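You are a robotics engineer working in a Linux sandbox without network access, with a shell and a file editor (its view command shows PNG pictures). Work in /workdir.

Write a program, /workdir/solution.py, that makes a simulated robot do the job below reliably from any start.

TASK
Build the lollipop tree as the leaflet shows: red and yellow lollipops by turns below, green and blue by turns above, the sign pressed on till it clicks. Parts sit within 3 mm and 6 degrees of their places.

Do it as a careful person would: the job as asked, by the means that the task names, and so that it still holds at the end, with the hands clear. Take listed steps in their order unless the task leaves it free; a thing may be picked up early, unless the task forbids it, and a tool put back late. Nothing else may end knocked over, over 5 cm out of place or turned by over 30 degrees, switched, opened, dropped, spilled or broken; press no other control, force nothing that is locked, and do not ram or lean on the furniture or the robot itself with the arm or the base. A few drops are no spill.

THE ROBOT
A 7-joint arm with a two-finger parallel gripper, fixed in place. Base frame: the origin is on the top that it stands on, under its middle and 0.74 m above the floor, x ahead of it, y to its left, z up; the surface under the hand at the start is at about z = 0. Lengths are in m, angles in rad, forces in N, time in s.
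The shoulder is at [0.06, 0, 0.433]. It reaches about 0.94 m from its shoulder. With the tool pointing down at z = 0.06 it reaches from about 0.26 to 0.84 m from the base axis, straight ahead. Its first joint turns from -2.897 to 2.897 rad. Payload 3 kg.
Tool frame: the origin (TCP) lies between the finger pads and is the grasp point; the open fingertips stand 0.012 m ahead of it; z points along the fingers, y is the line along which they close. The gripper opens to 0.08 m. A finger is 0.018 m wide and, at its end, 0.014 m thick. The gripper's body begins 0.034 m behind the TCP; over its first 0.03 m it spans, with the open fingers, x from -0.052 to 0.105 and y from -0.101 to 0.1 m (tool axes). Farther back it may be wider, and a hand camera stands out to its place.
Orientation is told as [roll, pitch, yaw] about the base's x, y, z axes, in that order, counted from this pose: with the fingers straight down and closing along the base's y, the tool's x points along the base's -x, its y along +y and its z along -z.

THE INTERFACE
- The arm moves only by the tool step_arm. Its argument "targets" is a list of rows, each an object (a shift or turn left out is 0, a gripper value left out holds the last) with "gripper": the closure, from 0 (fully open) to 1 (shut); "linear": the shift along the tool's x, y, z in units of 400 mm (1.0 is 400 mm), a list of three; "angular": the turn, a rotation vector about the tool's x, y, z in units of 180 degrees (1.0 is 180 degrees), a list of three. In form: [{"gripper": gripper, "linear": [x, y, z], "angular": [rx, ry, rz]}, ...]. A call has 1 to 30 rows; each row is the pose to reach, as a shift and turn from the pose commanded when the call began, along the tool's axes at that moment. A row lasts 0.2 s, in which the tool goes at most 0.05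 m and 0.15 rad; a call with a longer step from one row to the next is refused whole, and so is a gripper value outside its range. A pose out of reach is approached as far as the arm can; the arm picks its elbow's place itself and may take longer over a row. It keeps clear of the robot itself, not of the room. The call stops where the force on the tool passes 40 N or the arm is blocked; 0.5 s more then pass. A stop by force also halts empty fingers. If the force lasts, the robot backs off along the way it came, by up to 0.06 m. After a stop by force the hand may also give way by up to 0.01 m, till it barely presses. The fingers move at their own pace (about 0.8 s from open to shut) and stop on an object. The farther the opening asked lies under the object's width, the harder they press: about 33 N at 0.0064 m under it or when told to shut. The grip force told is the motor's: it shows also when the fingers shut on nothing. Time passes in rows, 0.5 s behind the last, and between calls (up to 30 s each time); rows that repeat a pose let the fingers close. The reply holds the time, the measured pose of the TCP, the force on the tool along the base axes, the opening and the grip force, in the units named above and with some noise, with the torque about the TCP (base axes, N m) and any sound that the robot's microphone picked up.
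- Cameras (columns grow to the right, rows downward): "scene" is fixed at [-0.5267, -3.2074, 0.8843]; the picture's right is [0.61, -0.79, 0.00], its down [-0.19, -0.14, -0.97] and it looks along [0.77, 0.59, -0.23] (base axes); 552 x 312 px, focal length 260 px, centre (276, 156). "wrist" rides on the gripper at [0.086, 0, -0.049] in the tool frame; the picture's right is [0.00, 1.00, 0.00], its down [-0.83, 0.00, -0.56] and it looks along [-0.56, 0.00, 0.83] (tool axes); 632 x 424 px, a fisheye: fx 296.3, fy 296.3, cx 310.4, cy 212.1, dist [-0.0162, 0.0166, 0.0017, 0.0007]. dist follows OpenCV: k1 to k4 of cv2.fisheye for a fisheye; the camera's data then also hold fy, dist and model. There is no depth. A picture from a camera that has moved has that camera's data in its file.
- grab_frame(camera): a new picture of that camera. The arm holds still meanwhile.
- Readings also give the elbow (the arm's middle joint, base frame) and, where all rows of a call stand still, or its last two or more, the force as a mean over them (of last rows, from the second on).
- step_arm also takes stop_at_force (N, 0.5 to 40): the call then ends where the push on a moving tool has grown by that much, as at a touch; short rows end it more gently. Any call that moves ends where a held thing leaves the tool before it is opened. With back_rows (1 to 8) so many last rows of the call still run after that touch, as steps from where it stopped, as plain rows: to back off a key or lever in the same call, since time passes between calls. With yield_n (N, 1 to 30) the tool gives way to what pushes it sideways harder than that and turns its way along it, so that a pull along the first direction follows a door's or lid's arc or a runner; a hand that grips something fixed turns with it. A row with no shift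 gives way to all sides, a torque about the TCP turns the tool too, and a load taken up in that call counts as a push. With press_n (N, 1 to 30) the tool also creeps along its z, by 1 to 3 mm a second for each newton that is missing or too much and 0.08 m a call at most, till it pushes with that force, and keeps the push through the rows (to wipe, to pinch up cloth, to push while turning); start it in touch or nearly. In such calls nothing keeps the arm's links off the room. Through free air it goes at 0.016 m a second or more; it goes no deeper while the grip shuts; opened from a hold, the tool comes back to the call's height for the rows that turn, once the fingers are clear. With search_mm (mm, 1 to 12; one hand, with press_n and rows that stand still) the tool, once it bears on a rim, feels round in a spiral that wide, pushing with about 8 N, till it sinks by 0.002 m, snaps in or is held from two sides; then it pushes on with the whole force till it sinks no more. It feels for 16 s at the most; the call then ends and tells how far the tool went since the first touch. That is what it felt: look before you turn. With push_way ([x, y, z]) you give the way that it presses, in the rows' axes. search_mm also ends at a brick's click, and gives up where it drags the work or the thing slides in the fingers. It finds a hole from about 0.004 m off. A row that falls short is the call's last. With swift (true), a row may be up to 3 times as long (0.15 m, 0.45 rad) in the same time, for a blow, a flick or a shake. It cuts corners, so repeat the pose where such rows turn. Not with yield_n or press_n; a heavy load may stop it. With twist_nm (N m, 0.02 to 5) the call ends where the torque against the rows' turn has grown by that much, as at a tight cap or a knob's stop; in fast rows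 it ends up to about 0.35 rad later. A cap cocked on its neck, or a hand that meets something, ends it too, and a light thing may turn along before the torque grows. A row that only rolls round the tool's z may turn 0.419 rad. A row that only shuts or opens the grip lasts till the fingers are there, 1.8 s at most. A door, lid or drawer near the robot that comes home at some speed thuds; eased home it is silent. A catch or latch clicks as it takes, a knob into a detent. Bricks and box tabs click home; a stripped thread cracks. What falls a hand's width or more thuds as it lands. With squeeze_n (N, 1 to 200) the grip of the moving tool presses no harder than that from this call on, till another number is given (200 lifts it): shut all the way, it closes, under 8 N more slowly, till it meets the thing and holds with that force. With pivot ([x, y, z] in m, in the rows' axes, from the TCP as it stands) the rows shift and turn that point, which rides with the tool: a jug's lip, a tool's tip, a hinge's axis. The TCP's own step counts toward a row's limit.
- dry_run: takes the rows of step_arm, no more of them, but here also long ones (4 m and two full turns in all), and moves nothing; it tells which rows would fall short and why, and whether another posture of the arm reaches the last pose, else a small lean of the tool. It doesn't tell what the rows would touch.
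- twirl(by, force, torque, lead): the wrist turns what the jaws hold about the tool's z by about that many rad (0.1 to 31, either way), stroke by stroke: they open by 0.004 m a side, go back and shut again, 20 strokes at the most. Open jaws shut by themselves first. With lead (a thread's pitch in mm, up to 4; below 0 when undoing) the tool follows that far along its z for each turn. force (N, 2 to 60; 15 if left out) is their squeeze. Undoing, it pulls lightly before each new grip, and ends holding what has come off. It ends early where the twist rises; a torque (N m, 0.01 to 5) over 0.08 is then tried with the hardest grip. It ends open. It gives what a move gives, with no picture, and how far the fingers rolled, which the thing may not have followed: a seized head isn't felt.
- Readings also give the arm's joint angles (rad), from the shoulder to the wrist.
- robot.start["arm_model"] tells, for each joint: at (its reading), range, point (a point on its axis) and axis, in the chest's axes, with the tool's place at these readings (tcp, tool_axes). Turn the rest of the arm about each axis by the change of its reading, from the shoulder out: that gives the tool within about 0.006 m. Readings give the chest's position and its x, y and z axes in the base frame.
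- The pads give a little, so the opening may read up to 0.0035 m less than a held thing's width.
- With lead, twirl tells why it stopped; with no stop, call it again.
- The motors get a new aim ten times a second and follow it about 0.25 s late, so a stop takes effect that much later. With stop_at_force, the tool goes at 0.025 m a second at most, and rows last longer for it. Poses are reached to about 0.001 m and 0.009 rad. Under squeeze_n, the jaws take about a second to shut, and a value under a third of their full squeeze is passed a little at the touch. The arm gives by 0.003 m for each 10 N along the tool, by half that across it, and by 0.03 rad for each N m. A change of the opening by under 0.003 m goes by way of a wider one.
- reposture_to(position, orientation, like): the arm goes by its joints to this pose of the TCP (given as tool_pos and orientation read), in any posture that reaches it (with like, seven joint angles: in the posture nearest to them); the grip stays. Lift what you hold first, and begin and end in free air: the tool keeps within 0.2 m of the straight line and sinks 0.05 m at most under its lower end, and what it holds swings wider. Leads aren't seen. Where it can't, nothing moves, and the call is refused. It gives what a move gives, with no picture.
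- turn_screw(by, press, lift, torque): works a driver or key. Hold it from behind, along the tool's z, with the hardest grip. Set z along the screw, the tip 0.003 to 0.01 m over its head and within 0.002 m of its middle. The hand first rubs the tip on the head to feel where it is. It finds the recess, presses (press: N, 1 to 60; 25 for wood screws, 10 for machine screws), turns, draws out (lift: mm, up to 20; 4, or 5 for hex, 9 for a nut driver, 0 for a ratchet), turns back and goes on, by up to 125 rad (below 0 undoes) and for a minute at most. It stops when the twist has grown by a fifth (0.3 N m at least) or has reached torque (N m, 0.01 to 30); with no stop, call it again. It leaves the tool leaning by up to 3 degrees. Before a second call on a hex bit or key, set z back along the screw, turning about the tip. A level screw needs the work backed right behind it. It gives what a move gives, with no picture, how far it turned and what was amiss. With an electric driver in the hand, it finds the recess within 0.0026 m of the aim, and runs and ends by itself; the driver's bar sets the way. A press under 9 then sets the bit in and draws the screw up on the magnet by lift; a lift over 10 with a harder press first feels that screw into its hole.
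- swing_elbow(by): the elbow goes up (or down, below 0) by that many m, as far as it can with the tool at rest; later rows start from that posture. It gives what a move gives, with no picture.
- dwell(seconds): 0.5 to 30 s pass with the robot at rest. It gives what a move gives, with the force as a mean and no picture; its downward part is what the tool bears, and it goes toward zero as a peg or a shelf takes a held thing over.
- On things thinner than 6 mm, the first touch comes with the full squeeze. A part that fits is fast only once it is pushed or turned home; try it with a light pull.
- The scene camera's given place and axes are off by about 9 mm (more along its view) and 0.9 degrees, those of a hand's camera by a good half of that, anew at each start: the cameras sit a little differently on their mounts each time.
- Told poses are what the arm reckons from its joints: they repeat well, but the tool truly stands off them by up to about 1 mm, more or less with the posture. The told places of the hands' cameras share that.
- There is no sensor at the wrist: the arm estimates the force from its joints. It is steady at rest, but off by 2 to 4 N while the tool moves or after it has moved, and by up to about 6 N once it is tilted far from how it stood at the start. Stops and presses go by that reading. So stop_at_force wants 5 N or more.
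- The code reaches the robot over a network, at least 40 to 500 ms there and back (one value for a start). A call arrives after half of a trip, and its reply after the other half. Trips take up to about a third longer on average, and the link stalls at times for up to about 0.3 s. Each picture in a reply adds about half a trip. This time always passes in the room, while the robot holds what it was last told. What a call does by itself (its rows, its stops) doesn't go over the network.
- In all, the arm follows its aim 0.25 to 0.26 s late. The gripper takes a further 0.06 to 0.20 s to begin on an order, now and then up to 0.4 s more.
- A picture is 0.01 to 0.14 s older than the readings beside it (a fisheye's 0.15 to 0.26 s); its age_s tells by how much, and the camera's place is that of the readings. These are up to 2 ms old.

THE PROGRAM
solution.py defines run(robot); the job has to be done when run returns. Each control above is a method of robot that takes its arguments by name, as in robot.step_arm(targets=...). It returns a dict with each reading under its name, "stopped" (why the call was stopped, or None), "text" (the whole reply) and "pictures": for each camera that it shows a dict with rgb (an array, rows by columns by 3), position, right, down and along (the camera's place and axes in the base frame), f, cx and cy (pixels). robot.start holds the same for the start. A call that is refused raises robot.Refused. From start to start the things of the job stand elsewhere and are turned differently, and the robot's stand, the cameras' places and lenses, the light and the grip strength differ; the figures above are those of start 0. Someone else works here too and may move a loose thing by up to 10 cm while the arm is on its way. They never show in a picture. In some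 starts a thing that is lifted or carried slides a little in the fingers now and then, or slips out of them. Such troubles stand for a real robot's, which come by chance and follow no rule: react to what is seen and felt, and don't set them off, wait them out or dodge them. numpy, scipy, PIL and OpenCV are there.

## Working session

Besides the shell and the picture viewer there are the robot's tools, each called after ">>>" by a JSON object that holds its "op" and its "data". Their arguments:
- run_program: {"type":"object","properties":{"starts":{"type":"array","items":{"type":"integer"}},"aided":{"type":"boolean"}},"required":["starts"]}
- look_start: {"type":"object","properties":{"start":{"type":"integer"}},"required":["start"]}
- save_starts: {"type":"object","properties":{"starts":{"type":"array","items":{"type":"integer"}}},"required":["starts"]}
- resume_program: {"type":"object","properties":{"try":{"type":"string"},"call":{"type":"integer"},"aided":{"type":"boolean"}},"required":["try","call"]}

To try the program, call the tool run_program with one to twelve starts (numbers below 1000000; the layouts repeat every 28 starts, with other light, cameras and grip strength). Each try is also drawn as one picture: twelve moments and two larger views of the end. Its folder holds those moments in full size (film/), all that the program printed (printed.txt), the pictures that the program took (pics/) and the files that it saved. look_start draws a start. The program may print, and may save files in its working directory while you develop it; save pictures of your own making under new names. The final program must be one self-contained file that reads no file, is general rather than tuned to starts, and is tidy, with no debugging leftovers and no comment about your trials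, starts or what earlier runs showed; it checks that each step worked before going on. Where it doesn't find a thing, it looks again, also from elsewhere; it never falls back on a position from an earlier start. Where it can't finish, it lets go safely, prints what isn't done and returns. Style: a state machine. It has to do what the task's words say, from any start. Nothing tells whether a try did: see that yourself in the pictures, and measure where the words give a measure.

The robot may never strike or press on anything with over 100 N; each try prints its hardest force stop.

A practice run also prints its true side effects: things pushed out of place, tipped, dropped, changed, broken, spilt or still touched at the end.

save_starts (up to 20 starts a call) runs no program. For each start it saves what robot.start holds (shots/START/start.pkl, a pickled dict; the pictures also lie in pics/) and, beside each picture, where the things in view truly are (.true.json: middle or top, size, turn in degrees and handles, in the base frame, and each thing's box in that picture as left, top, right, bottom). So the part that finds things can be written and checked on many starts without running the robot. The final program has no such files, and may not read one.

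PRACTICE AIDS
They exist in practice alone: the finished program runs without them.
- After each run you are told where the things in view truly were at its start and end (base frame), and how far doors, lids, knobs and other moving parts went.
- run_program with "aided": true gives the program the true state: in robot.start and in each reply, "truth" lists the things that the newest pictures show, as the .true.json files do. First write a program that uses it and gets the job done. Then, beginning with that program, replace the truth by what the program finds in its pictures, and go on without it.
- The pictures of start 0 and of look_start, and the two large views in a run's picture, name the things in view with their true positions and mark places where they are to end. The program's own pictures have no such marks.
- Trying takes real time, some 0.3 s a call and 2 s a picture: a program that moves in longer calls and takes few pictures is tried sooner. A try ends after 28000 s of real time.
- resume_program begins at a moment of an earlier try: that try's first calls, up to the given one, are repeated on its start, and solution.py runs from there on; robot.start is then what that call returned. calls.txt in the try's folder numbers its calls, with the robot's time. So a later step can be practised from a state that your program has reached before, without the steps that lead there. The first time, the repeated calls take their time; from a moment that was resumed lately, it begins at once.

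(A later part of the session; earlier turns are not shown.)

```bash
cd /workdir; cat src/00_head.py src/10_geometry.py src/20_kinematics.py src/25_shapes.py src/26_kit.py src/27_hand.py
```

```text
"""Builds the lollipop tree."""

import cv2
import numpy as np
from scipy import ndimage
from scipy.optimize import least_squares
from scipy.spatial.transform import Rotation
# ---------------------------------------------------------------- geometry

UP = np.array([0.0, 0.0, 1.0])
FLAT = np.array([1.0, 1.0, 0.0])
TOOL_DOWN = np.diag([-1.0, 1.0, -1.0])


def unit(v):
    v = np.asarray(v, float)
    return v / np.maximum(np.linalg.norm(v, axis=-1, keepdims=True), 1e-12)


def norm(v):
    return np.linalg.norm(v, axis=-1)


def wrap(angle, period=2 * np.pi):
    return (angle + period / 2) % period - period / 2


def turn(rotvec):
    return Rotation.from_rotvec(np.array(rotvec, float)).as_matrix()


def turn_of(matrix):
    return Rotation.from_matrix(matrix).as_rotvec()


def heading(angle):
    angle = np.asarray(angle, float)
    return np.stack([np.cos(angle), np.sin(angle), np.zeros_like(angle)], -1)


def bearing(v):
    return np.arctan2(v[..., 1], v[..., 0])


def turn_onto(a, b):
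    """The smallest rotation that takes direction a to direction b."""
    axis = np.cross(a, b)
    return turn(unit(axis) * np.arctan2(norm(axis), np.dot(a, b)))


class Pose:
    """A rigid frame: axes R and origin p."""

    def __init__(self, R=None, p=(0.0, 0.0, 0.0)):
        self.R = np.eye(3) if R is None else np.array(R, float)
        self.p = np.array(p, float)

    def __matmul__(self, other):
        return Pose(self.R @ other.R, self.R @ other.p + self.p)

    def __call__(self, points):
        return np.asarray(points, float) @ self.R.T + self.p

    def inverse(self):
        return Pose(self.R.T, -self.R.T @ self.p)

    def shifted(self, shift):
        return Pose(self.R, self.p + shift)

    def nudged(self, twist):
        """Shifted by twist[:3] and turned by twist[3:], both along its own axes."""
        return self @ Pose(turn(twist[3:]), twist[:3])

    def towards(self, other, share):
        return Pose(self.R @ turn(share * turn_of(self.R.T @ other.R)), self.p + share * (other.p - self.p))

    def gap_to(self, other):
        return norm(other.p - self.p), norm(turn_of(self.R.T @ other.R))

    @property
    def axis(self):
        return self.R[:, 2]

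    @property
    def yaw(self):
        return bearing(self.R[:, 0])


def upright(position, yaw=0.0):
    return Pose(turn(UP * yaw), position)


def tool_axes(yaw, pitch=0.0, roll=0.0):
    """Tool axes with the camera facing the heading yaw; pitch swings the fingers that way."""
    return turn(UP * yaw) @ turn([roll, 0, 0]) @ turn([0, -pitch, 0]) @ TOOL_DOWN
# ---------------------------------------------------------------- kinematics

class Kinematics:
    """Forward and inverse kinematics of the arm, for many postures at once."""

    def __init__(self, start):
        model = start['arm_model']
        chest = Pose(np.array(start['chest axes']).T, start['chest position'])
        self.zero = np.array(model['at'])
        self.low, self.high = np.array(model['range']).T
        self.points = chest(model['point'])
        self.axes = unit(np.array(model['axis']) @ chest.R.T)
        u, _, vt = np.linalg.svd(np.array(model['tool_axes']).T)
        self.tool = chest @ Pose(u @ vt, model['tcp'])
        self.skew = np.cross(np.eye(3)[None], self.axes[:, None])

    def forward(self, q):
        """Tool axes, tool places, joint points and joint axes for postures q (n x 7)."""
        change = np.atleast_2d(q) - self.zero
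        n = len(change)
        R, p = np.tile(np.eye(3), (n, 1, 1)), np.zeros((n, 3))
        points, axes = np.empty((n, 7, 3)), np.empty((n, 7, 3))
        for j, K in enumerate(self.skew):
            points[:, j], axes[:, j] = R @ self.points[j] + p, R @ self.axes[j]
            angle = change[:, j, None, None]
            R = R @ (np.eye(3) + np.sin(angle) * K + (1 - np.cos(angle)) * (K @ K))
            p = points[:, j] - R @ self.points[j]
        return R @ self.tool.R, R @ self.tool.p + p, points, axes

    def natural(self, poses, twist=0.0):
        """Elbow-up postures, with this twist of the forearm, from which to solve for the poses."""
        R = np.array([pose.R for pose in poses])
        wrist = np.array([pose.p for pose in poses]) - 0.2 * R[:, :, 2]
        q = np.tile([0.0, 0.4, 0.0, 2.8, twist, 0.15, 0.0] if twist else [0.0, 0.3, 0.0, 2.1, 0.0, 0.75, 0.0], (len(R), 1))
        q[:, 0] = bearing(wrist - self.points[0])
        middle = (self.low[6] + self.high[6]) / 2
        q[:, 6] = middle + wrap(q[:, 0] - bearing(R[:, :, 1]) + np.pi / 2 - twist - middle)
        return q

    def strain(self, q):
        """How awkward the postures are: near a joint's limit, stretched out or twisted."""
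        spare = np.minimum(q - self.low, self.high - q)
        spare[:, 3] = np.minimum(spare[:, 3], q[:, 3] - 0.45)
        return np.sum((np.maximum(0.35 - spare, 0) / 0.25) ** 2, 1) + 0.1 * np.sum(q[:, [2, 4]] ** 2, 1)

    def inverse(self, poses, seeds=None, margin=0.08, rounds=40):
        """Postures for the tool poses, and which of them were reached inside the joint limits."""
        R, p = np.array([t.R for t in poses]), np.array([t.p for t in poses])
        low, high = self.low + margin, self.high - margin
        q = np.clip(self.natural(poses) if seeds is None else np.array(seeds, float), low, high)
        for k in range(rounds + 1):
            Rq, pq, points, axes = self.forward(q)
            error = np.hstack([p - pq, 0.3 * turn_of(R @ Rq.transpose(0, 2, 1))])
            if k == rounds:
                return q, norm(error) < 5e-4
            J = np.concatenate([np.cross(axes, pq[:, None] - points), 0.3 * axes], 2).transpose(0, 2, 1)
            pull = 0.5 * (np.maximum(low + 0.35 - q, 0) - np.maximum(q - high + 0.35, 0))
            pull[:, [2, 4]] -= [0.3, 0.1] * q[:, [2, 4]]
            pull *= k < rounds - 8
            free = np.ones_like(q)
            for _ in range(2):
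                Jf, wish = J * free[:, None], pull * free
                rest = error - (Jf @ wish[..., None])[..., 0]
                gain = np.linalg.solve(Jf @ Jf.transpose(0, 2, 1) + 2e-4 * np.eye(6), rest[..., None])
                step = wish + (Jf.transpose(0, 2, 1) @ gain)[..., 0]
                free = free * ~(((q <= low) & (step < 0)) | ((q >= high) & (step > 0)))
            step *= np.minimum(1, 0.4 / np.maximum(np.abs(step).max(1, keepdims=True), 1e-9))
            q = np.clip(q + step, low, high)
# ---------------------------------------------------------------- shapes

TABLE_RGB = np.array([150.0, 125.0, 95.0])


def linear(rgb):
    return (np.asarray(rgb, np.float32) / 255) ** 2.2


def tint(light):
    """Colour without brightness, which shadows leave alone."""
    return light / (light.sum(-1, keepdims=True) + 0.01)


class Paint:
    """A colour as it looks once the table has been balanced to TABLE_RGB. Its contrast is the
    change at an edge against the table: three numbers for the light, three for the tint."""

    def __init__(self, rgb, hue, saturation, least_value):
        light, table = linear(rgb), linear(TABLE_RGB)
        self.contrast = np.append(0.6 * unit(light - table), 0.5 * unit(tint(light) - tint(table)))
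        self.hue, self.saturation, self.least_value = hue, saturation, least_value

    def covers(self, hsv):
        low, high = self.hue
        return (((hsv[..., 0] - low) % 360 <= high - low) & (hsv[..., 2] >= self.least_value)
                & (hsv[..., 1] >= self.saturation[0]) & (hsv[..., 1] <= self.saturation[1]))


PAINTS = {
    'table': Paint(TABLE_RGB, (24, 46), (0.25, 0.5), 50),
    'white': Paint((190, 178, 165), (0, 360), (0.0, 0.25), 120),
    'teal': Paint((45, 115, 112), (145, 200), (0.2, 1.0), 30),
    'pink': Paint((190, 50, 95), (320, 378), (0.25, 1.0), 60),
    'red': Paint((185, 45, 45), (348, 373), (0.5, 1.0), 60),
    'yellow': Paint((220, 170, 45), (36, 56), (0.6, 1.0), 100),
    'green': Paint((70, 135, 55), (80, 135), (0.35, 1.0), 45),
    'blue': Paint((60, 95, 160), (205, 240), (0.35, 1.0), 50),
}
WHITER = unit([4.0, 5.0, 7.0, 0.0, 0.0, 0.0])
DARKER = -unit([1.0, 1.0, 1.0, 0.0, 0.0, 0.0])
ANY_CONTRAST = np.zeros(6)


def spokes(axis, count):
    """Evenly spread unit vectors at right angles to the axis."""
    first = unit(np.cross(axis, np.eye(3)[np.argmin(np.abs(axis))]))
    angles = np.arange(count)[:, None] * 2 * np.pi / count
    return np.cos(angles) * first + np.sin(angles) * np.cross(axis, first)


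def count_round(radius, spacing):
    return int(np.clip(2 * np.pi * radius / spacing, 8, 160))


class Drum:
    """A solid cylinder. Its outline is sought by `contrast`; with None it only hides things."""

    trust = 1.0

    def __init__(self, start, end, radius, contrast):
        self.start, self.radius, self.contrast = np.array(start, float), radius, contrast
        self.axis, self.length = unit(end - self.start), norm(end - self.start)

    def outline(self, eye, spacing):
        """Points of the silhouette, with their tangents and outward directions."""
        out = spokes(self.axis, count_round(self.radius, spacing))
        pieces = []
        for height, side in ((0.0, -1), (self.length, 1)):
            rim = self.start + height * self.axis + self.radius * out
            edge = ((eye - rim) @ self.axis * side > 0) != (np.sum((eye - rim) * out, 1) > 0)
            pieces.append((rim[edge], np.cross(self.axis, out[edge]), out[edge] + side * self.axis))
        across = eye - self.start - self.axis * ((eye - self.start) @ self.axis)
        share = self.radius / max(norm(across), 1e-9)
        heights = np.arange(spacing / 2, self.length, spacing)[:, None]
        for side in (-1, 1) if share < 1 else ():
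            out = unit(across) * share + side * np.cross(self.axis, unit(across)) * np.sqrt(1 - share ** 2)
            same = np.ones_like(heights)
            pieces.append((self.start + self.radius * out + heights * self.axis, same * self.axis, same * out))
        return [np.concatenate(column) for column in zip(*pieces)]

    def crossed(self, points, ways, pad):
        """Which rays from the points meet the drum, grown by pad."""
        height, rise = (points - self.start) @ self.axis, ways @ self.axis + 1e-12
        off, drift = points - self.start - height[:, None] * self.axis, ways - rise[:, None] * self.axis
        a, b = np.sum(drift * drift, 1) + 1e-12, np.sum(off * drift, 1)
        square = b * b - a * (np.sum(off * off, 1) - (self.radius + pad) ** 2)
        root = np.sqrt(np.maximum(square, 0))
        ends = np.sort([(-pad - height) / rise, (self.length + pad - height) / rise], 0)
        enter, leave = np.maximum((-b - root) / a, ends[0]), np.minimum((root - b) / a, ends[1])
        return (square > 0) & (leave > np.maximum(enter, 0))

    def beads(self):
        """Spheres (x, y, z, radius) that stand for the drum in clearance checks."""
        if self.length > 1.5 * self.radius:
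            size = min(self.radius, self.length / 2)
            heights = np.linspace(size / 2, self.length - size / 2, int(self.length / size / 1.2) + 1)
            centres, size = self.start + heights[:, None] * self.axis, self.radius
        else:
            size = max(self.length / 2, 0.003)
            radii = np.arange(self.radius - size, 0, -0.016)
            centres = np.vstack([r * spokes(self.axis, count_round(r, 0.008 if r == radii[0] else 0.016))
                                 for r in radii]) + self.start + self.axis * self.length / 2
        return np.column_stack([centres, np.full(len(centres), size)])


class Ball:
    """A nearly round body about the origin. `girth` lists how far it reaches out in directions
    that run evenly from straight down to straight up. Being wrapped, it is not quite true."""

    trust = 0.15

    def __init__(self, girth, contrast):
        self.centre, self.girth, self.contrast = np.zeros(3), np.array(girth), contrast
        self.radius = self.girth[len(girth) // 2]

    def outline(self, eye, spacing):
        way, share = unit(eye), min(self.radius / norm(eye), 1)
        out = spokes(way, count_round(self.radius, spacing))
        normals = share * way + np.sqrt(1 - share ** 2) * out
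        reach = np.interp(np.arcsin(normals[:, 2]), np.linspace(-np.pi / 2, np.pi / 2, len(self.girth)), self.girth)
        return reach[:, None] * normals, np.cross(way, out), out

    def crossed(self, points, ways, pad):
        ahead = np.maximum(np.sum((self.centre - points) * ways, 1), 0)
        return norm(points + ahead[:, None] * ways - self.centre) < self.girth.min() + pad

    def beads(self):
        return np.array([[*self.centre, self.radius]])


class Hole:
    """The dark mouth of a bore, seen only from near its axis."""

    contrast, trust = DARKER, 1.0

    def __init__(self, centre, axis, radius):
        self.centre, self.axis, self.radius = np.array(centre, float), axis, radius

    def outline(self, eye, spacing):
        facing = unit(eye - self.centre) @ self.axis > 0.7
        out = spokes(self.axis, count_round(self.radius, spacing / 2))[:None if facing else 0]
        return self.centre + self.radius * out, np.cross(self.axis, out), out


class Shape:
    """A part's solids and holes in its own frame, whose z runs up along the part."""

    def __init__(self, name, paint, solids, holes=(), core=()):
        self.name, self.paint, self.solids, self.holes = name, paint, solids, list(holes)
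        self.core = np.array(core, float)
        self.beads = np.vstack([solid.beads() for solid in solids])

    def crossed(self, points, ways, pad, but=None):
        met = np.zeros(len(points), bool)
        for solid in self.solids:
            if solid is not but:
                met |= solid.crossed(points, ways, pad)
        return met

    def outline(self, eye, spacing):
        """The visible edges from this eye: points, tangents, outward directions, contrasts, trust."""
        drawn = [item for item in self.solids + self.holes if item.contrast is not None]
        pieces = [item.outline(eye, spacing) for item in drawn]
        points, tangents, outward = (np.concatenate(column) for column in zip(*pieces))
        owner = np.repeat(np.arange(len(drawn)), [len(piece[0]) for piece in pieces])
        contrast = np.array([item.contrast for item in drawn])[owner]
        trust = np.array([item.trust for item in drawn])[owner]
        hole = np.array([isinstance(item, Hole) for item in drawn])[owner]
        ways = unit(eye - points)
        seen = ~self.crossed(points + 0.004 * hole[:, None] * ways, ways, -0.0002)
        for solid in self.solids:
            if solid.contrast is not None:
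                alike = (contrast == solid.contrast).all(1) & (owner != drawn.index(solid)) & ~hole
                seen &= ~(alike & solid.crossed(points, -ways, 0.0007))
        return points[seen], tangents[seen], outward[seen], contrast[seen], trust[seen]
# ---------------------------------------------------------------- the kit

POLE_TOP = 0.185
SOCKET_LEAN = np.radians(20)
SOCKET_DEPTH = 0.022
HEAD_GIRTH = np.array([16.0, 16.0, 15.9, 16.2, 16.9, 16.4, 16.1, 16.2, 16.2]) / 1000
STICK_RADIUS = 0.002
STICK_REACH = 0.084
SIGN_MIDDLE = 0.050
TEAL = PAINTS['teal'].contrast
TEAL_TINT = TEAL * [0, 0, 0, 2, 2, 2]


def ring(radius, z, count=12):
    return radius * spokes(UP, count) + z * UP


def tier_shape(name, radius, socket_radius, count):
    solids = [Drum(0.0046 * UP, 0.0052 * UP, radius, WHITER), Drum(0.005 * UP, 0.034 * UP, 0.0138, WHITER)]
    holes, mouths = [Hole(0.034 * UP, UP, 0.0051)], []
    for k in range(count):
        spoke = upright((0, 0, 0), 2 * np.pi * k / count)
        mouth = spoke @ Pose(turn([0, SOCKET_LEAN, 0]), (socket_radius, 0, 0.0278))
        solids.append(Drum(mouth([0, 0, -0.023]), mouth.p, 0.0063, WHITER))
        holes.append(Hole(mouth([0, 0, -0.0016]), mouth.axis, 0.0027))
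        mouths.append(mouth)
    shape = Shape(name, 'white', solids, holes, ring(0.62 * radius, 0.005))
    shape.radius, shape.mouths = radius, mouths
    return shape


def lollipop_shape(paint):
    return Shape(paint + ' lollipop', paint,
                 [Ball(HEAD_GIRTH, PAINTS[paint].contrast), Drum(-0.019 * UP, -0.009 * UP, 0.0115, None),
                  Drum(-0.031 * UP, -0.019 * UP, 0.006, None), Drum(-STICK_REACH * UP, -0.03 * UP, STICK_RADIUS, ANY_CONTRAST)],
                 core=np.vstack([ring(0.008, 0.004), ring(0.004, -0.006, 4)]))


FOOT = Shape('foot', 'teal', [Drum(0.008 * UP, 0.0136 * UP, 0.0723, TEAL_TINT), Drum(0.015 * UP, 0.04 * UP, 0.013, None),
                              Drum(0.04 * UP, POLE_TOP * UP, 0.005, None)], core=ring(0.055, 0.017))
LARGE_TIER = tier_shape('large tier', 0.068, 0.0631, 8)
SMALL_TIER = tier_shape('small tier', 0.046, 0.0422, 4)
SPACER = Shape('spacer', 'teal', [Drum(0 * UP, 0.044 * UP, 0.0108, TEAL)], [Hole(0.044 * UP, UP, 0.0058)],
               np.linspace(0.006, 0.038, 8)[:, None] * UP)
SIGN = Shape('sign', 'pink', [Drum(0 * UP, 0.021 * UP, 0.0093, TEAL),
                              Drum([0, -0.004, SIGN_MIDDLE], np.array([0, 0.004, SIGN_MIDDLE]), 0.028, ANY_CONTRAST)],
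             core=SIGN_MIDDLE * UP + 0.02 * spokes(np.array([0.0, 1.0, 0.0]), 12))
BLOCK_PIECE = Shape('block', None, [Drum(0 * UP, 0.03 * UP, 0.032, None)])
LOLLIPOPS = {paint: lollipop_shape(paint) for paint in ('red', 'yellow', 'green', 'blue')}


class Part:
    def __init__(self, shape, pose):
        self.shape, self.pose = shape, pose

    def beads(self, pose=None):
        pose = self.pose if pose is None else pose
        return np.column_stack([pose(self.shape.beads[:, :3]), self.shape.beads[:, 3]])

    def hides(self, points, eye):
        back = self.pose.inverse()
        return self.shape.crossed(back(points), unit(back(eye) - back(points)), 0.0015)
# ---------------------------------------------------------------- the hand

PALM = 0.034
FULL_GAP = 0.08
BODY_BOXES = np.array([[[-0.025, -0.103, -0.11], [0.025, 0.103, -PALM]],
                       [[-0.054, -0.026, -0.11], [-0.025, 0.026, -0.042]],
                       [[0.025, -0.026, -0.12], [0.112, 0.026, -0.046]]])
PALM_BOX = np.array([[[-0.03, -0.101, -0.1], [0.023, 0.101, -PALM]]])


def finger_boxes(gap):
    """Boxes (low corner, high corner) round the two fingers, in the tool frame."""
    one = np.array([[[-0.009, 0.0, -0.008], [0.009, 0.0145, 0.012]],
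                    [[-0.010, 0.003, -0.016], [0.010, 0.021, -0.008]],
                    [[-0.011, 0.006, -PALM], [0.011, 0.0265, -0.016]]]) + [0, gap / 2, 0]
    return np.concatenate([one, np.sort(one * [1, -1, 1], 1)])


def box_gaps(boxes, points):
    """Distances of points (... x 3) from each box; below zero inside."""
    over = np.maximum(boxes[:, 0] - points[..., None, :], points[..., None, :] - boxes[:, 1])
    return norm(np.maximum(over, 0)) + np.minimum(over.max(-1), 0)


def boxes_between(boxes, eye, points, pad):
    """Which points are hidden from the eye by one of the boxes."""
    way = (points - eye)[..., None, :] + 1e-12
    ends = (boxes[:, 0] - pad - eye) / way, (boxes[:, 1] + pad - eye) / way
    enter, leave = np.minimum(*ends).max(-1), np.maximum(*ends).min(-1)
    return ((enter < leave) & (enter < 1) & (leave > 0)).any(-1)
```

```bash
cd /workdir; cat src/30_camera.py src/35_fit.py src/40_find.py src/45_tree.py
```

```text
# ---------------------------------------------------------------- camera

def told_pose(picture):
    u, _, vt = np.linalg.svd(np.array([picture['right'], picture['down'], picture['along']]).T)
    return Pose(u @ vt, picture['position'])


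class Rig:
    """What is known about the wrist camera: its told seat on the tool, how far it truly sits
    off that (a twist), and the gains that balance the table to TABLE_RGB."""

    def __init__(self, seat):
        self.seat, self.error, self.gains = seat, np.zeros(6), None


class View:
    """A picture of the wrist camera, taken with the fingers `gap` apart."""

    def __init__(self, picture, rig, gap):
        self.rgb = np.asarray(picture['rgb'], np.float32)
        self.light = linear(self.rgb)
        self.told, self.rig = told_pose(picture), rig
        self.focal = np.array([picture['f'], picture.get('fy', picture['f'])])
        self.centre = np.array([picture['cx'], picture['cy']])
        self.dist = np.append(np.array(picture.get('dist', np.zeros(4)))[::-1], 1)
        self.size = np.array(self.rgb.shape[1::-1])
        self.hand = np.concatenate([finger_boxes(gap), PALM_BOX])
        self.masks = {}

    @property
    def pose(self):
        return self.told.nudged(self.rig.error)

    @property
    def tool(self):
        return self.told @ self.rig.seat.inverse()

    def project(self, points):
        local = self.pose.inverse()(points)
        radius = np.maximum(norm(local[..., :2]), 1e-9)
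        theta = np.minimum(np.arctan2(radius, local[..., 2]), 1.6)
        bent = theta * np.polyval(self.dist, theta * theta)
        return local[..., :2] * (bent / radius)[..., None] * self.focal + self.centre

    def shows(self, points, pixels=None, pad=0.001):
        """Which points lie within the picture and are not hidden by the hand."""
        pixels = self.project(points) if pixels is None else pixels
        shown = (np.all((pixels > 3) & (pixels < self.size - 4), -1)
                 & (norm((pixels - self.centre) / self.focal) < 1.03))
        doubtful = shown & (pixels[..., 1] > self.centre[1])
        into_tool = self.tool.inverse()
        shown[doubtful] = ~boxes_between(self.hand, into_tool(self.pose.p), into_tool(points[doubtful]), pad)
        return shown

    def sample(self, image, pixels):
        flat = np.asarray(pixels, np.float32).reshape(-1, 2)
        block = np.resize(flat, (len(flat) // 1024 + 1, 1024, 2))
        values = cv2.remap(image, block, None, cv2.INTER_LINEAR, borderMode=cv2.BORDER_REPLICATE)
        return values.reshape((-1,) + image.shape[2:])[:len(flat)].reshape(pixels.shape[:-1] + image.shape[2:])

    def mask(self, paint):
        """1 where the picture has this paint, else 0."""
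        if self.rig.gains is None:
            return PAINTS[paint].covers(cv2.cvtColor(self.rgb, cv2.COLOR_RGB2HSV)).astype(np.float32)
        if paint not in self.masks:
            balanced = cv2.GaussianBlur(self.rgb, (0, 0), 0.8) * self.rig.gains.astype(np.float32)
            self.masks[paint] = PAINTS[paint].covers(cv2.cvtColor(balanced, cv2.COLOR_RGB2HSV)).astype(np.float32)
        return self.masks[paint]

    def edges(self, pixels, normals, contrast, reach):
        """Offsets along the normals to the nearest fitting edges, and how strong these are."""
        steps = np.arange(-reach - 2, reach + 2.01, 0.5)
        line = pixels[:, None] + steps[:, None] * normals[:, None]
        beside = (normals[:, ::-1] * [1, -1])[:, None]
        profile = sum(self.sample(self.light, line + k * beside) for k in (-1, 0, 1)) / 3
        level = ndimage.uniform_filter1d(profile.mean(2), 17, axis=1, mode='nearest')[..., None] + 0.004
        drop = -ndimage.gaussian_filter1d(np.concatenate([profile, tint(profile)], 2), 1.4, 1, 1, mode='nearest')
        drop = np.concatenate([drop[..., :3] * 232 / level ** 0.55, drop[..., 3:] * 600], 2)
        strength = np.where(contrast.any(1)[:, None], np.maximum(np.sum(drop * contrast[:, None], 2), 0),
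                            norm(drop[..., :3]))
        peak = (strength[:, 1:-1] >= strength[:, :-2]) & (strength[:, 1:-1] >= strength[:, 2:])
        merit = peak * (np.minimum(strength, 40) * np.exp(-0.5 * (steps / reach) ** 2))[:, 1:-1]
        row, best = np.arange(len(pixels)), merit.argmax(1) + 1
        before, at, after = (strength[row, best + k] for k in (-1, 0, 1))
        shift = np.clip(0.25 * (before - after) / np.minimum(before - 2 * at + after, -1e-9), -0.5, 0.5)
        return steps[best] + shift, at * (merit.max(1) > 0)
# ---------------------------------------------------------------- fitting outlines

LEVEL = np.array([0.02, 0.02, 2e-5, 2e-4, 2e-4, 0.3])
MOUNT_SPREAD = np.array([0.006] * 3 + [0.012] * 3)
LEAST_EDGE = 5.0


def match(view, part, reach, others=()):
    """Outline points of the part, their normals in the picture, and the edges found near them."""
    eye = view.pose.p
    spacing = 2.5 * norm(eye - part.pose(part.shape.core.mean(0))) / view.focal[0]
    points, tangents, outward, contrast, trust = part.shape.outline(part.pose.inverse()(eye), spacing)
    points = part.pose(points)
    seen = view.shows(points)
    for other in others:
        if other is not part and seen.any():
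            seen &= ~other.hides(points, eye)
    points, tangents, outward = points[seen], tangents[seen] @ part.pose.R.T, outward[seen] @ part.pose.R.T
    if not len(points):
        return points, np.zeros((0, 2)), trust[seen], np.zeros(0), np.zeros(0)
    pixels = view.project(points)
    normals = unit(view.project(points + 1e-4 * tangents) - pixels)[:, ::-1] * [1, -1]
    normals *= np.sign(np.sum((view.project(points + 1e-4 * outward) - pixels) * normals, 1))[:, None]
    return (points, normals, trust[seen]) + view.edges(pixels, normals, contrast[seen], reach)


def support(part, views, others=(), within=1.2):
    """The share of the part's visible outline that lies on edges, and the number of points tried."""
    found = [match(view, part, 1.5 * within, others)[3:] for view in views]
    offsets, strengths = (np.concatenate(column) for column in zip(*found))
    merit = (np.abs(offsets) < within) * np.clip(strengths / LEAST_EDGE - 0.5, 0, 1)
    return merit.sum() / max(len(merit), 1), len(merit)


def fit(parts, views, spread=LEVEL, reaches=(6, 4, 2, 2), others=(), calibrate=False):
    """Moves the parts until their outlines lie on the edges in the views. `spread` tells how far
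    each may shift and turn along its own axes. With calibrate, the camera's seat is solved too."""
    rig, count = views[0].rig, len(parts)
    priors = [part.pose for part in parts]
    firmness = np.concatenate([np.tile(spread, count), MOUNT_SPREAD if calibrate else np.full(6, 1e-9)]) ** -2.0
    for reach in reaches:
        rows, offsets, weights = [], [], []
        for k, part in enumerate(parts):
            for view in views:
                points, normals, trust, offset, strength = match(view, part, reach, others)
                pixels, eye = view.project(points), view.pose
                slope = np.stack([np.sum((view.project(points + 1e-5 * way) - pixels) * normals, 1) / 1e-5
                                  for way in np.eye(3)], 1)
                row = np.zeros((len(points), 6 * count + 6))
                for column, frame, sign in ((6 * k, part.pose, 1), (6 * count, eye, -1)):
                    row[:, column:column + 3] = sign * slope @ frame.R
                    row[:, column + 3:column + 6] = sign * np.cross(points - frame.p, slope) @ frame.R
                rows.append(row)
                offsets.append(offset)
                weights.append(trust * np.clip(strength / LEAST_EDGE - 0.7, 0, 2) / 2)
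        rows, offsets, weights = np.vstack(rows), np.concatenate(offsets), np.concatenate(weights)
        moves = [prior.inverse() @ part.pose for prior, part in zip(priors, parts)]
        strayed = np.concatenate([np.append(move.p, turn_of(move.R)) for move in moves] + [rig.error * calibrate])
        step = np.zeros(len(firmness))
        for scale in np.geomspace(reach, max(reach / 5, 0.4), 6):
            weighted = rows.T * (weights / (1 + ((offsets - rows @ step) / scale) ** 2) ** 1.5)
            step = np.linalg.solve(weighted @ rows + np.diag(firmness), weighted @ offsets - firmness * strayed)
        for k, part in enumerate(parts):
            part.pose = part.pose.nudged(step[6 * k:6 * k + 6])
        if calibrate:
            rig.error = rig.error + step[-6:]
# ---------------------------------------------------------------- finding things

CELL = 0.004
BOARD_TOP = 0.012
HEAD_IN_BLOCK = 0.089


def disc_kernel(inner, outer):
    steps = np.arange(-np.ceil(outer / CELL), np.ceil(outer / CELL) + 1) * CELL
    radius = np.hypot(*np.meshgrid(steps, steps))
    kernel = ((radius >= inner) & (radius <= outer)).astype(np.float32)
    return kernel / kernel.sum()


class Chart:
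    """A plan of the area about a centre, onto which the views are laid at a chosen height."""

    def __init__(self, views, centre, reach):
        self.views, self.layers = views, {}
        self.grid = np.mgrid[-reach:reach:CELL, -reach:reach:CELL, 0:1][..., 0].transpose(1, 2, 0) + centre * FLAT
        self.on_table = True
        if views[0].rig.gains is not None:
            self.on_table = cv2.filter2D(self.share('table', 0.0), -1, disc_kernel(0, 0.12)) > 0.12

    def share(self, paint, z):
        """For each cell, the share of the views that see the paint at this height."""
        if z not in self.layers:
            points = self.grid + z * UP
            pixels = [view.project(points) for view in self.views]
            self.layers[z] = [(at.astype(np.float32), view.shows(points, at)) for view, at in zip(self.views, pixels)]
        seen = sum(view.sample(view.mask(paint), at) * shown for view, (at, shown) in zip(self.views, self.layers[z]))
        count = sum(shown.astype(np.float32) for _, shown in self.layers[z])
        return seen / np.maximum(count, min(len(self.views), 2))

    def patch(self, paint, z, radius):
        """For each cell, how clearly a round patch of the paint lies about it at this height."""
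        share = self.share(paint, z)
        return np.maximum(cv2.filter2D(share, -1, disc_kernel(0, 0.9 * radius))
                          - cv2.filter2D(share, -1, disc_kernel(radius + 0.006, radius + 0.018)), 0)

    def peaks(self, score, apart, least, most):
        peak = (score >= ndimage.maximum_filter(score, 2 * int(apart / CELL) + 1)) & (score > least) & self.on_table
        return self.grid[peak][np.argsort(-score[peak])[:most]]

    def at(self, layer, points):
        cells = np.rint((points[..., :2] - self.grid[0, 0, :2]) / CELL).astype(int)
        return np.pad(layer, 1)[tuple(np.moveaxis(np.clip(cells + 1, 0, np.add(layer.shape, 1)), -1, 0))]


def painted(part, views, others=()):
    """The share of the part's body that shows its paint."""
    points, values = part.pose(part.shape.core), []
    for view in views:
        seen = view.shows(points)
        for other in others:
            if other is not part:
                seen &= ~other.hides(points, view.pose.p)
        values.extend(view.sample(view.mask(part.shape.paint), view.project(points))[seen])
    return np.mean(values) if values else 0.0


def likeness(part, views, others=(), within=1.2):
    """From 0 to 1: how well outline and colour bear out that the part is there."""
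    share, tried = support(part, views, others, within)
    return share * min(tried / 20, 1) * min(painted(part, views, others) / 0.4, 1)


def best_fit(shape, poses, views, others=(), spread=LEVEL, reaches=(8, 5, 3, 2), within=1.2):
    """The part fitted from the most promising of these poses, and its likeness."""
    parts = [Part(shape, pose) for pose in poses]
    if not parts:
        return None, 0.0
    for part in parts:
        fit([part], views, spread, reaches[:2], others)
    parts.sort(key=lambda part: -likeness(part, views, others, 1.5 * within))
    fit(parts[:1], views, spread, reaches[2:], others)
    return parts[0], likeness(parts[0], views, others, within)


def standing_poses(shape, chart):
    """Poses worth trying for a part that stands as it was laid out."""
    if shape is FOOT:
        return [upright(p) for p in chart.peaks(chart.patch('teal', 0.015, 0.07), 0.07, 0.3, 3)]
    if shape in (LARGE_TIER, SMALL_TIER):
        return [upright(p, yaw) for p in chart.peaks(chart.patch('white', 0.008, shape.radius), 0.04, 0.3, 2)
                for yaw in np.arange(0, 2 * np.pi / len(shape.mouths) - 0.01, np.pi / 16)]
    if shape is SPACER:
        score = chart.patch('teal', BOARD_TOP + 0.024, 0.011)
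        return [upright(p + BOARD_TOP * UP) for p in chart.peaks(score, 0.012, 0.1, 6)]
    if shape is SIGN:
        score = chart.patch('pink', BOARD_TOP + SIGN_MIDDLE, 0.02) * (0.1 + chart.patch('teal', BOARD_TOP + 0.01, 0.01))
        return [upright(p + BOARD_TOP * UP, yaw) for p in chart.peaks(score, 0.02, 0.01, 3)
                for yaw in np.arange(0, np.pi, np.pi / 6)]
    score = chart.patch(shape.paint, HEAD_IN_BLOCK, 0.014)
    return [upright(p + HEAD_IN_BLOCK * UP) for p in chart.peaks(score, 0.014, 0.15, 6)]


def table_gains(views, foot):
    """Colour gains that make the table round the foot look like TABLE_RGB."""
    points = foot.pose(ring(0.1, 0, 72))
    colours = np.vstack([view.sample(view.rgb, view.project(points))[view.shows(points)] for view in views])
    return TABLE_RGB / np.median(colours, 0)


def leaflet_points(across, up):
    """Points of the leaflet's sheet about the middle of its lower edge; across runs -1..1, up 0..1."""
    across, up = np.meshgrid(across, up)
    return np.stack([0.21 * across, 0.11 * up, 0.26 * up], -1).reshape(-1, 3)


def leaflet_beads(chart):
    """Spheres that cover the leaflet on its stand."""
    rows = (-0.08, 0.08, 0.3, 0.5, 0.75)
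    across = np.array([-1.25, -1.1, -0.9, -0.7, -0.45, -0.15, 0.15, 0.45, 0.7, 0.9, 1.1, 1.25])
    white = [chart.share('white', 0.26 * up) for up in rows]
    middles = chart.grid[::3, ::3][white[2][::3, ::3] > 0.5]
    best, sheet = 0.0, None
    for yaw in np.arange(0, 2 * np.pi, np.pi / 45) if len(middles) else ():
        frame = upright(-turn(UP * yaw) @ (leaflet_points(0, rows[2])[0] * [1, 1, 0]), yaw)
        score = sum(chart.at(layer, middles[:, None] + frame(leaflet_points(across, up)))
                    @ np.where((np.abs(across) < 1) & (up > 0), 1.0, -1.5) for layer, up in zip(white, rows))
        if score.max() > best:
            best, sheet = score.max(), frame.shifted(middles[score.argmax()])
    if best < 12:
        return np.zeros((0, 4))
    centres = sheet(leaflet_points(np.linspace(-1, 1, 22), np.linspace(0, 1, 15)) + [0, 0.008, -0.004])
    return np.column_stack([centres, np.full(len(centres), 0.026)])


def carton_beads(chart, parts):
    """Spheres that cover what is teal and bulky but no part of the kit."""
    bulky = (cv2.filter2D(chart.share('teal', 0.05), -1, disc_kernel(0, 0.02)) > 0.4) & chart.on_table
    places = chart.grid[::4, ::4][bulky[::4, ::4]]
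    for part in parts:
        if part.shape.paint in ('teal', 'pink'):
            places = places[norm((places - part.pose.p)[:, :2]) > (0.1 if part.shape is FOOT else 0.04)]
    return np.vstack([np.column_stack([places + z * UP, np.full(len(places), 0.025)]) for z in (0.04, 0.08)])
# ---------------------------------------------------------------- the tree

SEATS = {LARGE_TIER: 0.040, SPACER: 0.074, SMALL_TIER: 0.118, SIGN: 0.169}
TIER_PAINTS = {LARGE_TIER: ('red', 'yellow'), SMALL_TIER: ('green', 'blue')}
ON_POLE = np.array([0.005, 0.005, 0.001, 0.003, 0.003, 0.1])


class Tree:
    """The foot, the parts on its pole from the bottom up, and the paint in each filled socket."""

    def __init__(self, foot):
        self.stack, self.filled = [foot], {}

    def part(self, shape):
        return next(part for part in self.stack if part.shape is shape)

    @property
    def guide(self):
        """The uppermost wide part, by which the pole is located."""
        return [part for part in self.stack if part.shape not in (SPACER, SIGN)][-1]

    def seat(self, shape, yaw=0.0):
        return upright(self.guide.pose.p * FLAT + SEATS[shape] * UP, yaw)

    def lollipop_seat(self, tier, index):
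        return self.part(tier).pose @ tier.mouths[index] @ Pose(p=(0, 0, STICK_REACH - SOCKET_DEPTH))

    def parts(self):
        return self.stack + [Part(LOLLIPOPS[paint], self.lollipop_seat(*socket))
                             for socket, paint in self.filled.items()]

    def paint_for(self, tier, index):
        """As the leaflet shows from above: greens in line with the sign, reds under the upper sockets."""
        first, second = TIER_PAINTS[tier]
        for (other_tier, other), paint in self.filled.items():
            if other_tier is tier:
                return first if (paint == first) == ((index - other) % 2 == 0) else second
        over = self.part(SIGN if tier is SMALL_TIER else SMALL_TIER).pose.yaw
        period = 4 * np.pi / len(tier.mouths)
        return first if abs(wrap(bearing(self.lollipop_seat(tier, index).axis) - over, period)) < period / 4 else second

    def open_sockets(self):
        """The empty sockets of the lowest tier that has any. Those on the robot's side, which
        leave the arm the least choice, come first."""
        for tier in TIER_PAINTS:
            sockets = [(tier, index) for index in range(len(tier.mouths)) if (tier, index) not in self.filled]
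            if sockets:
                return sorted(sockets, key=lambda socket: norm(self.lollipop_seat(*socket).p))
        return []

    def wanted(self):
        """What may go on next, in the leaflet's order: shapes, each with its socket if it has one."""
        if len(self.stack) <= len(SEATS):
            return [(list(SEATS)[len(self.stack) - 1], None)]
        return [(LOLLIPOPS[self.paint_for(*socket)], socket) for socket in self.open_sockets()]

    def track(self, part, views, others):
        """Measures one of its parts anew and takes the rest along; tells whether it was seen."""
        others = [other for other in self.parts() if other is not part] + list(others)
        found, score = best_fit(part.shape, [upright(part.pose.p, part.pose.yaw)], views, others,
                                LEVEL if part.shape is FOOT else ON_POLE)
        if support(found, views, others)[1] < 40:
            return None
        if score < 0.5:
            return False
        shift = (found.pose.p - part.pose.p) * FLAT
        for other in self.stack:
            other.pose = other.pose.shifted(shift)
        part.pose = Pose(found.pose.R, part.pose.p)
        return True
```

```bash
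cd /workdir; cat src/50_arm.py src/55_plan.py
```

```text
# ---------------------------------------------------------------- the arm

ROW_TURN = 0.12
MOST_ROWS = 30


class Arm:
    """Moves the tool, works the gripper and takes pictures."""

    def __init__(self, robot):
        self.robot, self.kinematics = robot, Kinematics(robot.start)
        self.offset, self.sounds = np.zeros(3), []
        self.note(robot.start)
        self.seats = []
        self.rig = Rig(self.told.inverse() @ told_pose(robot.start['pictures']['wrist']))

    def note(self, reply):
        self.told = Pose(Rotation.from_euler('xyz', reply['orientation']).as_matrix() @ TOOL_DOWN, reply['tool_pos'])
        self.posture, self.gap = np.array(reply['joint angles']), reply['finger_gap']
        self.stopped = reply['stopped']
        self.sounds += [str(reply['heard'])] if reply.get('heard') else []

    @property
    def pose(self):
        """The tool's pose, in the frame in which the camera measures."""
        return self.told.shifted(self.offset)

    def call(self, control, **arguments):
        try:
            self.note(control(**arguments))
        except self.robot.Refused as refusal:
            self.stopped = str(refusal)
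        return not self.stopped

    def near(self, pose):
        distance, angle = self.pose.gap_to(pose)
        return distance < 0.004 and angle < 0.04

    def move(self, *poses, step=0.04, rest=0, **options):
        """Goes along straight lines through the poses; tells whether the last was reached."""
        path = [self.pose]
        for pose in poses:
            start, (distance, angle) = path[-1], path[-1].gap_to(pose)
            count = max(1, int(np.ceil(max(distance / step, angle / ROW_TURN))))
            path += [start.towards(pose, k / count) for k in range(1, count + 1)]
        path = path[1:] + path[-1:] * rest
        for first in range(0, len(path), MOST_ROWS):
            chunk, back = path[first:first + MOST_ROWS], self.pose.inverse()
            rows = [{'linear': (move.p / 0.4).tolist(), 'angular': (turn_of(move.R) / np.pi).tolist()}
                    for move in (back @ pose for pose in chunk)]
            if not (self.call(self.robot.step_arm, targets=rows, **options) and self.near(chunk[-1])):
                return False
        return True

    def travel(self, pose, posture):
        """Goes by the joints, through free air, to the pose in that posture."""
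        orientation = Rotation.from_matrix(pose.R @ TOOL_DOWN.T).as_euler('xyz')
        return self.call(self.robot.reposture_to, position=(pose.p - self.offset).tolist(),
                         orientation=orientation.tolist(), like=posture.tolist()) and self.near(pose)

    def set_gap(self, gap):
        self.call(self.robot.step_arm, targets=[{'gripper': float(np.clip(1 - gap / FULL_GAP, 0, 1))}])

    def look(self, learn_seat=False):
        view = View(self.robot.grab_frame(camera='wrist')['pictures']['wrist'], self.rig, self.gap)
        if learn_seat:
            self.seats.append(self.told.inverse() @ view.told)
            self.rig.seat = Pose(Rotation.from_matrix([seat.R for seat in self.seats]).mean().as_matrix(),
                                 np.mean([seat.p for seat in self.seats], 0))
        self.offset = np.clip(view.tool.p - self.told.p, -0.0015, 0.0015)
        return view
# ---------------------------------------------------------------- planning

SHOULDER = np.array([0.06, 0.0, 0.433])
TRAVEL_HEIGHT = 0.40
LOOSE_TOP = 0.115
FINGER_ROOM, BODY_ROOM = 0.006, 0.02
LEAST_ROOM = 0.25
FOREARM_TWISTS = (0.0, 1.6, -1.6)


def box_beads(low, high, radius):
    """Spheres that fill a box."""
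    steps = [np.linspace(a + radius, b - radius, int((b - a) / radius)) for a, b in zip(low, high)]
    centres = np.stack(np.meshgrid(*steps), -1).reshape(-1, 3)
    return np.column_stack([centres, np.full(len(centres), radius)])


ROBOT_BEADS = np.vstack([box_beads((0.08, -0.13, 0.055), (0.145, 0.22, 0.1), 0.015),
                         [[0.06, 0, z, 0.068] for z in np.arange(0.12, 0.46, 0.03)]])


def hand_room(poses, gap, beads):
    """For each tool pose, the free space round the hand, as a share of what is comfortable."""
    boxes = np.concatenate([finger_boxes(gap), BODY_BOXES])
    comfort = np.where(np.arange(len(boxes)) < len(boxes) - len(BODY_BOXES), FINGER_ROOM, BODY_ROOM)
    rooms = []
    for pose in poses:
        lowest = pose.p[2] + (boxes * pose.R[2]).min(1).sum(1)
        local = pose.inverse()(beads[:, :3])
        close = np.all(np.abs(local - [0.03, 0, -0.05]) - beads[:, 3:] < [0.11, 0.125, 0.085], 1)
        gaps = box_gaps(boxes, local[close]) - beads[close, 3:]
        rooms.append(min(np.min(gaps / comfort, initial=1), np.min(lowest / comfort)))
    return np.array(rooms)


def link_room(kinematics, postures, beads):
    """Like hand_room, for the forearm and the wrist."""
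    R, _, points, _ = kinematics.forward(postures)
    flange, elbow, wrist = points[:, 6], points[:, 3], points[:, 4]
    centres = np.stack([flange - depth * R[:, :, 2] for depth in (0.03, 0.09, 0.14)]
                       + [wrist + share * (elbow - wrist) for share in (0, 0.2, 0.4)], 1)
    beads = beads[beads[:, 2] > centres[..., 2].min() - 0.16]
    gaps = np.min(norm(centres[:, :, None] - beads[:, :3]) - beads[:, 3], 2, initial=1)
    return (np.minimum(gaps, centres[..., 2]).min(1) - 0.06) / BODY_ROOM


def along(path, spacing=0.02):
    """Poses at short intervals along a path."""
    return [a.towards(b, share) for a, b in zip(path, path[1:])
            for share in np.linspace(0, 1, int(a.gap_to(b)[0] / spacing) + 2)[1:]]


def raised(pose, height):
    return pose.shifted(UP * max(height - pose.p[2], 0))


def aloft(pose):
    """The pose at travelling height over this one, or as near to that as the arm is at ease."""
    out = (pose.p - SHOULDER) * FLAT
    return raised(pose, TRAVEL_HEIGHT).shifted(unit(out) * (np.clip(norm(out), 0.35, 0.72) - norm(out)))


class Route:
    """A way for the tool from travelling height down to a contact (path) and off again (back)."""

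    def __init__(self, path, back, choice, cost):
        self.path, self.back, self.choice, self.cost, self.postures = path, back, choice, cost, None


def tightness(room):
    return 2 * (1 - room) ** 2


def best_route(kinematics, routes, gap, beads):
    """The cheapest of the routes that the arm can follow with room to spare, or None."""
    if not routes:
        return None
    beads = beads[norm((beads[:, :3] - routes[0].path[-1].p) * FLAT) < 0.45]
    rooms = hand_room([route.path[-1] for route in routes], gap, beads)
    routes, rooms = [route for route, room in zip(routes, rooms) if room > LEAST_ROOM], rooms[rooms > LEAST_ROOM]
    best = None
    for twist in FOREARM_TWISTS if routes else ():
        postures = [kinematics.natural([route.path[-1] for route in routes], twist)]
        reached, strain = np.ones(len(routes), bool), np.zeros(len(routes))
        for k in reversed(range(len(routes[0].path))):
            q, solved = kinematics.inverse([route.path[k] for route in routes], postures[0])
            reached &= solved & (link_room(kinematics, q, beads) > LEAST_ROOM)
            reached &= (len(postures) == 1) | (np.abs(q - postures[0]).max(1) < 1.7)
            strain = np.maximum(strain, kinematics.strain(q))
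            postures.insert(0, q)
        costs = np.array([route.cost for route in routes]) + strain
        for k in sorted(np.flatnonzero(reached), key=lambda k: costs[k] + tightness(rooms[k])):
            if best is not None and costs[k] + tightness(rooms[k]) > best.cost - 0.05:
                break
            route = routes[k]
            room = hand_room(along(route.path + route.back), gap, beads).min()
            if room > LEAST_ROOM and (best is None or costs[k] + tightness(room) < best.cost):
                best = Route(route.path, route.back, route.choice, costs[k] + tightness(room))
                best.postures = [q[k] for q in postures[:-1]]
        if best is not None and best.cost < 1:
            break
    return best


# ---------------------------------------------------------------- grips and routes

FULL_TURN = np.arange(0, 2 * np.pi, np.pi / 18)
BACK_OFF = Pose(p=(0, 0, -0.035))
ENTRY_GAP = 0.008


class Grip:
    """How a part is taken: where on its axis, how far short of that the tool stays, how wide the
    part is there, and the tool's leans (pitch, roll) against that axis."""

    def __init__(self, height, short, width, opening, pitches, rolls=(0.0,)):
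        self.height, self.short, self.width, self.opening = height, short, width, opening
        self.leans = sorted(((pitch, roll) for pitch in pitches for roll in rolls), key=lean_cost)

    def tool(self, yaw, lean):
        """The tool's pose in the part's frame."""
        return Pose(tool_axes(yaw, *lean), self.height * UP) @ Pose(p=-self.short * UP)


def lean_cost(lean):
    return 1.5 * lean[0] ** 2 + 4 * lean[1] ** 2


GRIPS = {LARGE_TIER: Grip(0.034, 0, 0.026, 0.04, (0, 0.15, 0.3, -0.2, -0.35)),
         SMALL_TIER: Grip(0.034, 0, 0.026, 0.038, (0, 0.15, 0.3, -0.2, -0.35)),
         SPACER: Grip(0.04, 0, 0.0216, 0.036, (0, 0.25, 0.45, 0.6, 0.75, -0.3)),
         SIGN: Grip(SIGN_MIDDLE, 0.016, 0.008, 0.066, (0, 0.25, 0.45, 0.6, 0.75, 0.9, -0.3))}
GRIPS.update({shape: Grip(0, 0.005, 0.032, 0.042, (0, 0.2, 0.4, 0.6, 0.8, -0.2, -0.38), (0, 0.3, -0.3))
              for shape in LOLLIPOPS.values()})


def pick_route(part, yaw, lean):
    grasp = part.pose @ GRIPS[part.shape].tool(yaw, lean)
    beads = part.beads()
    low = np.min(beads[:, 2] - beads[:, 3])
    out = (grasp.p - SHOULDER) * FLAT
    pivot = upright(grasp.p * FLAT + low * UP)
    tilt = Pose(turn(np.cross(UP, unit(out)) * np.clip(3 * (0.3 - norm(out)), 0, 0.45)))
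    clear = (pivot @ tilt @ pivot.inverse() @ grasp).shifted(UP * max(LOOSE_TOP - low, 0.05))
    askew = wrap(yaw, np.pi) if part.shape is SIGN else 0.0
    return Route([aloft(clear), clear, grasp @ BACK_OFF, grasp], [grasp.shifted(0.035 * UP), clear], (yaw, lean), 2 * askew ** 2)


def pick_routes(part, lean):
    return [pick_route(part, yaw, lean) for yaw in FULL_TURN if part.shape is not SIGN or abs(wrap(yaw, np.pi)) < 1.0]


def pole_route(tree, shape, hold, yaw):
    """The way onto the pole, as far down as the palm allows. The yaw counts from the part below."""
    goal = tree.seat(shape, tree.guide.pose.yaw + yaw)
    seated = goal @ hold.inverse()
    entry = seated.shifted(UP * (POLE_TOP + ENTRY_GAP - goal.p[2]))
    room = (PALM - 0.002 - 0.005 * norm(seated.axis * FLAT)) / -seated.axis[2]
    end = seated if shape is SIGN else raised(seated, POLE_TOP - room)
    above = entry.shifted(0.04 * UP)
    return Route([aloft(above), above, entry, end], [end @ BACK_OFF, above], yaw, 0.0)


def socket_route(tree, hold, socket, spin):
    goal = tree.lollipop_seat(*socket) @ upright((0, 0, 0), spin)
    end = goal @ hold.inverse()
    entry = end.shifted(goal.axis * (SOCKET_DEPTH + ENTRY_GAP))
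    above = entry.shifted(goal.axis * 0.04)
    outward = unit(end.R[:, 0] * FLAT) @ unit(goal.axis * FLAT)
    return Route([aloft(above), above, entry, end], [end @ BACK_OFF, above], (socket, spin), 1 - outward)


def fit_route(tree, shape, hold, choice):
    return pole_route(tree, shape, hold, choice) if shape in SEATS else socket_route(tree, hold, *choice)


def fit_routes(tree, shape, hold, socket):
    if socket is None:
        eighths, foot = np.arange(8) * np.pi / 4, tree.stack[0].pose
        yaws = {LARGE_TIER: eighths + np.pi / 8 + bearing(foot.p) - foot.yaw, SMALL_TIER: eighths, SIGN: eighths[::2]}
        return [pole_route(tree, shape, hold, yaw) for yaw in yaws.get(shape, FULL_TURN)]
    routes = [socket_route(tree, hold, socket, spin) for spin in FULL_TURN]
    return [route for route in routes if route.cost < 0.9]
```

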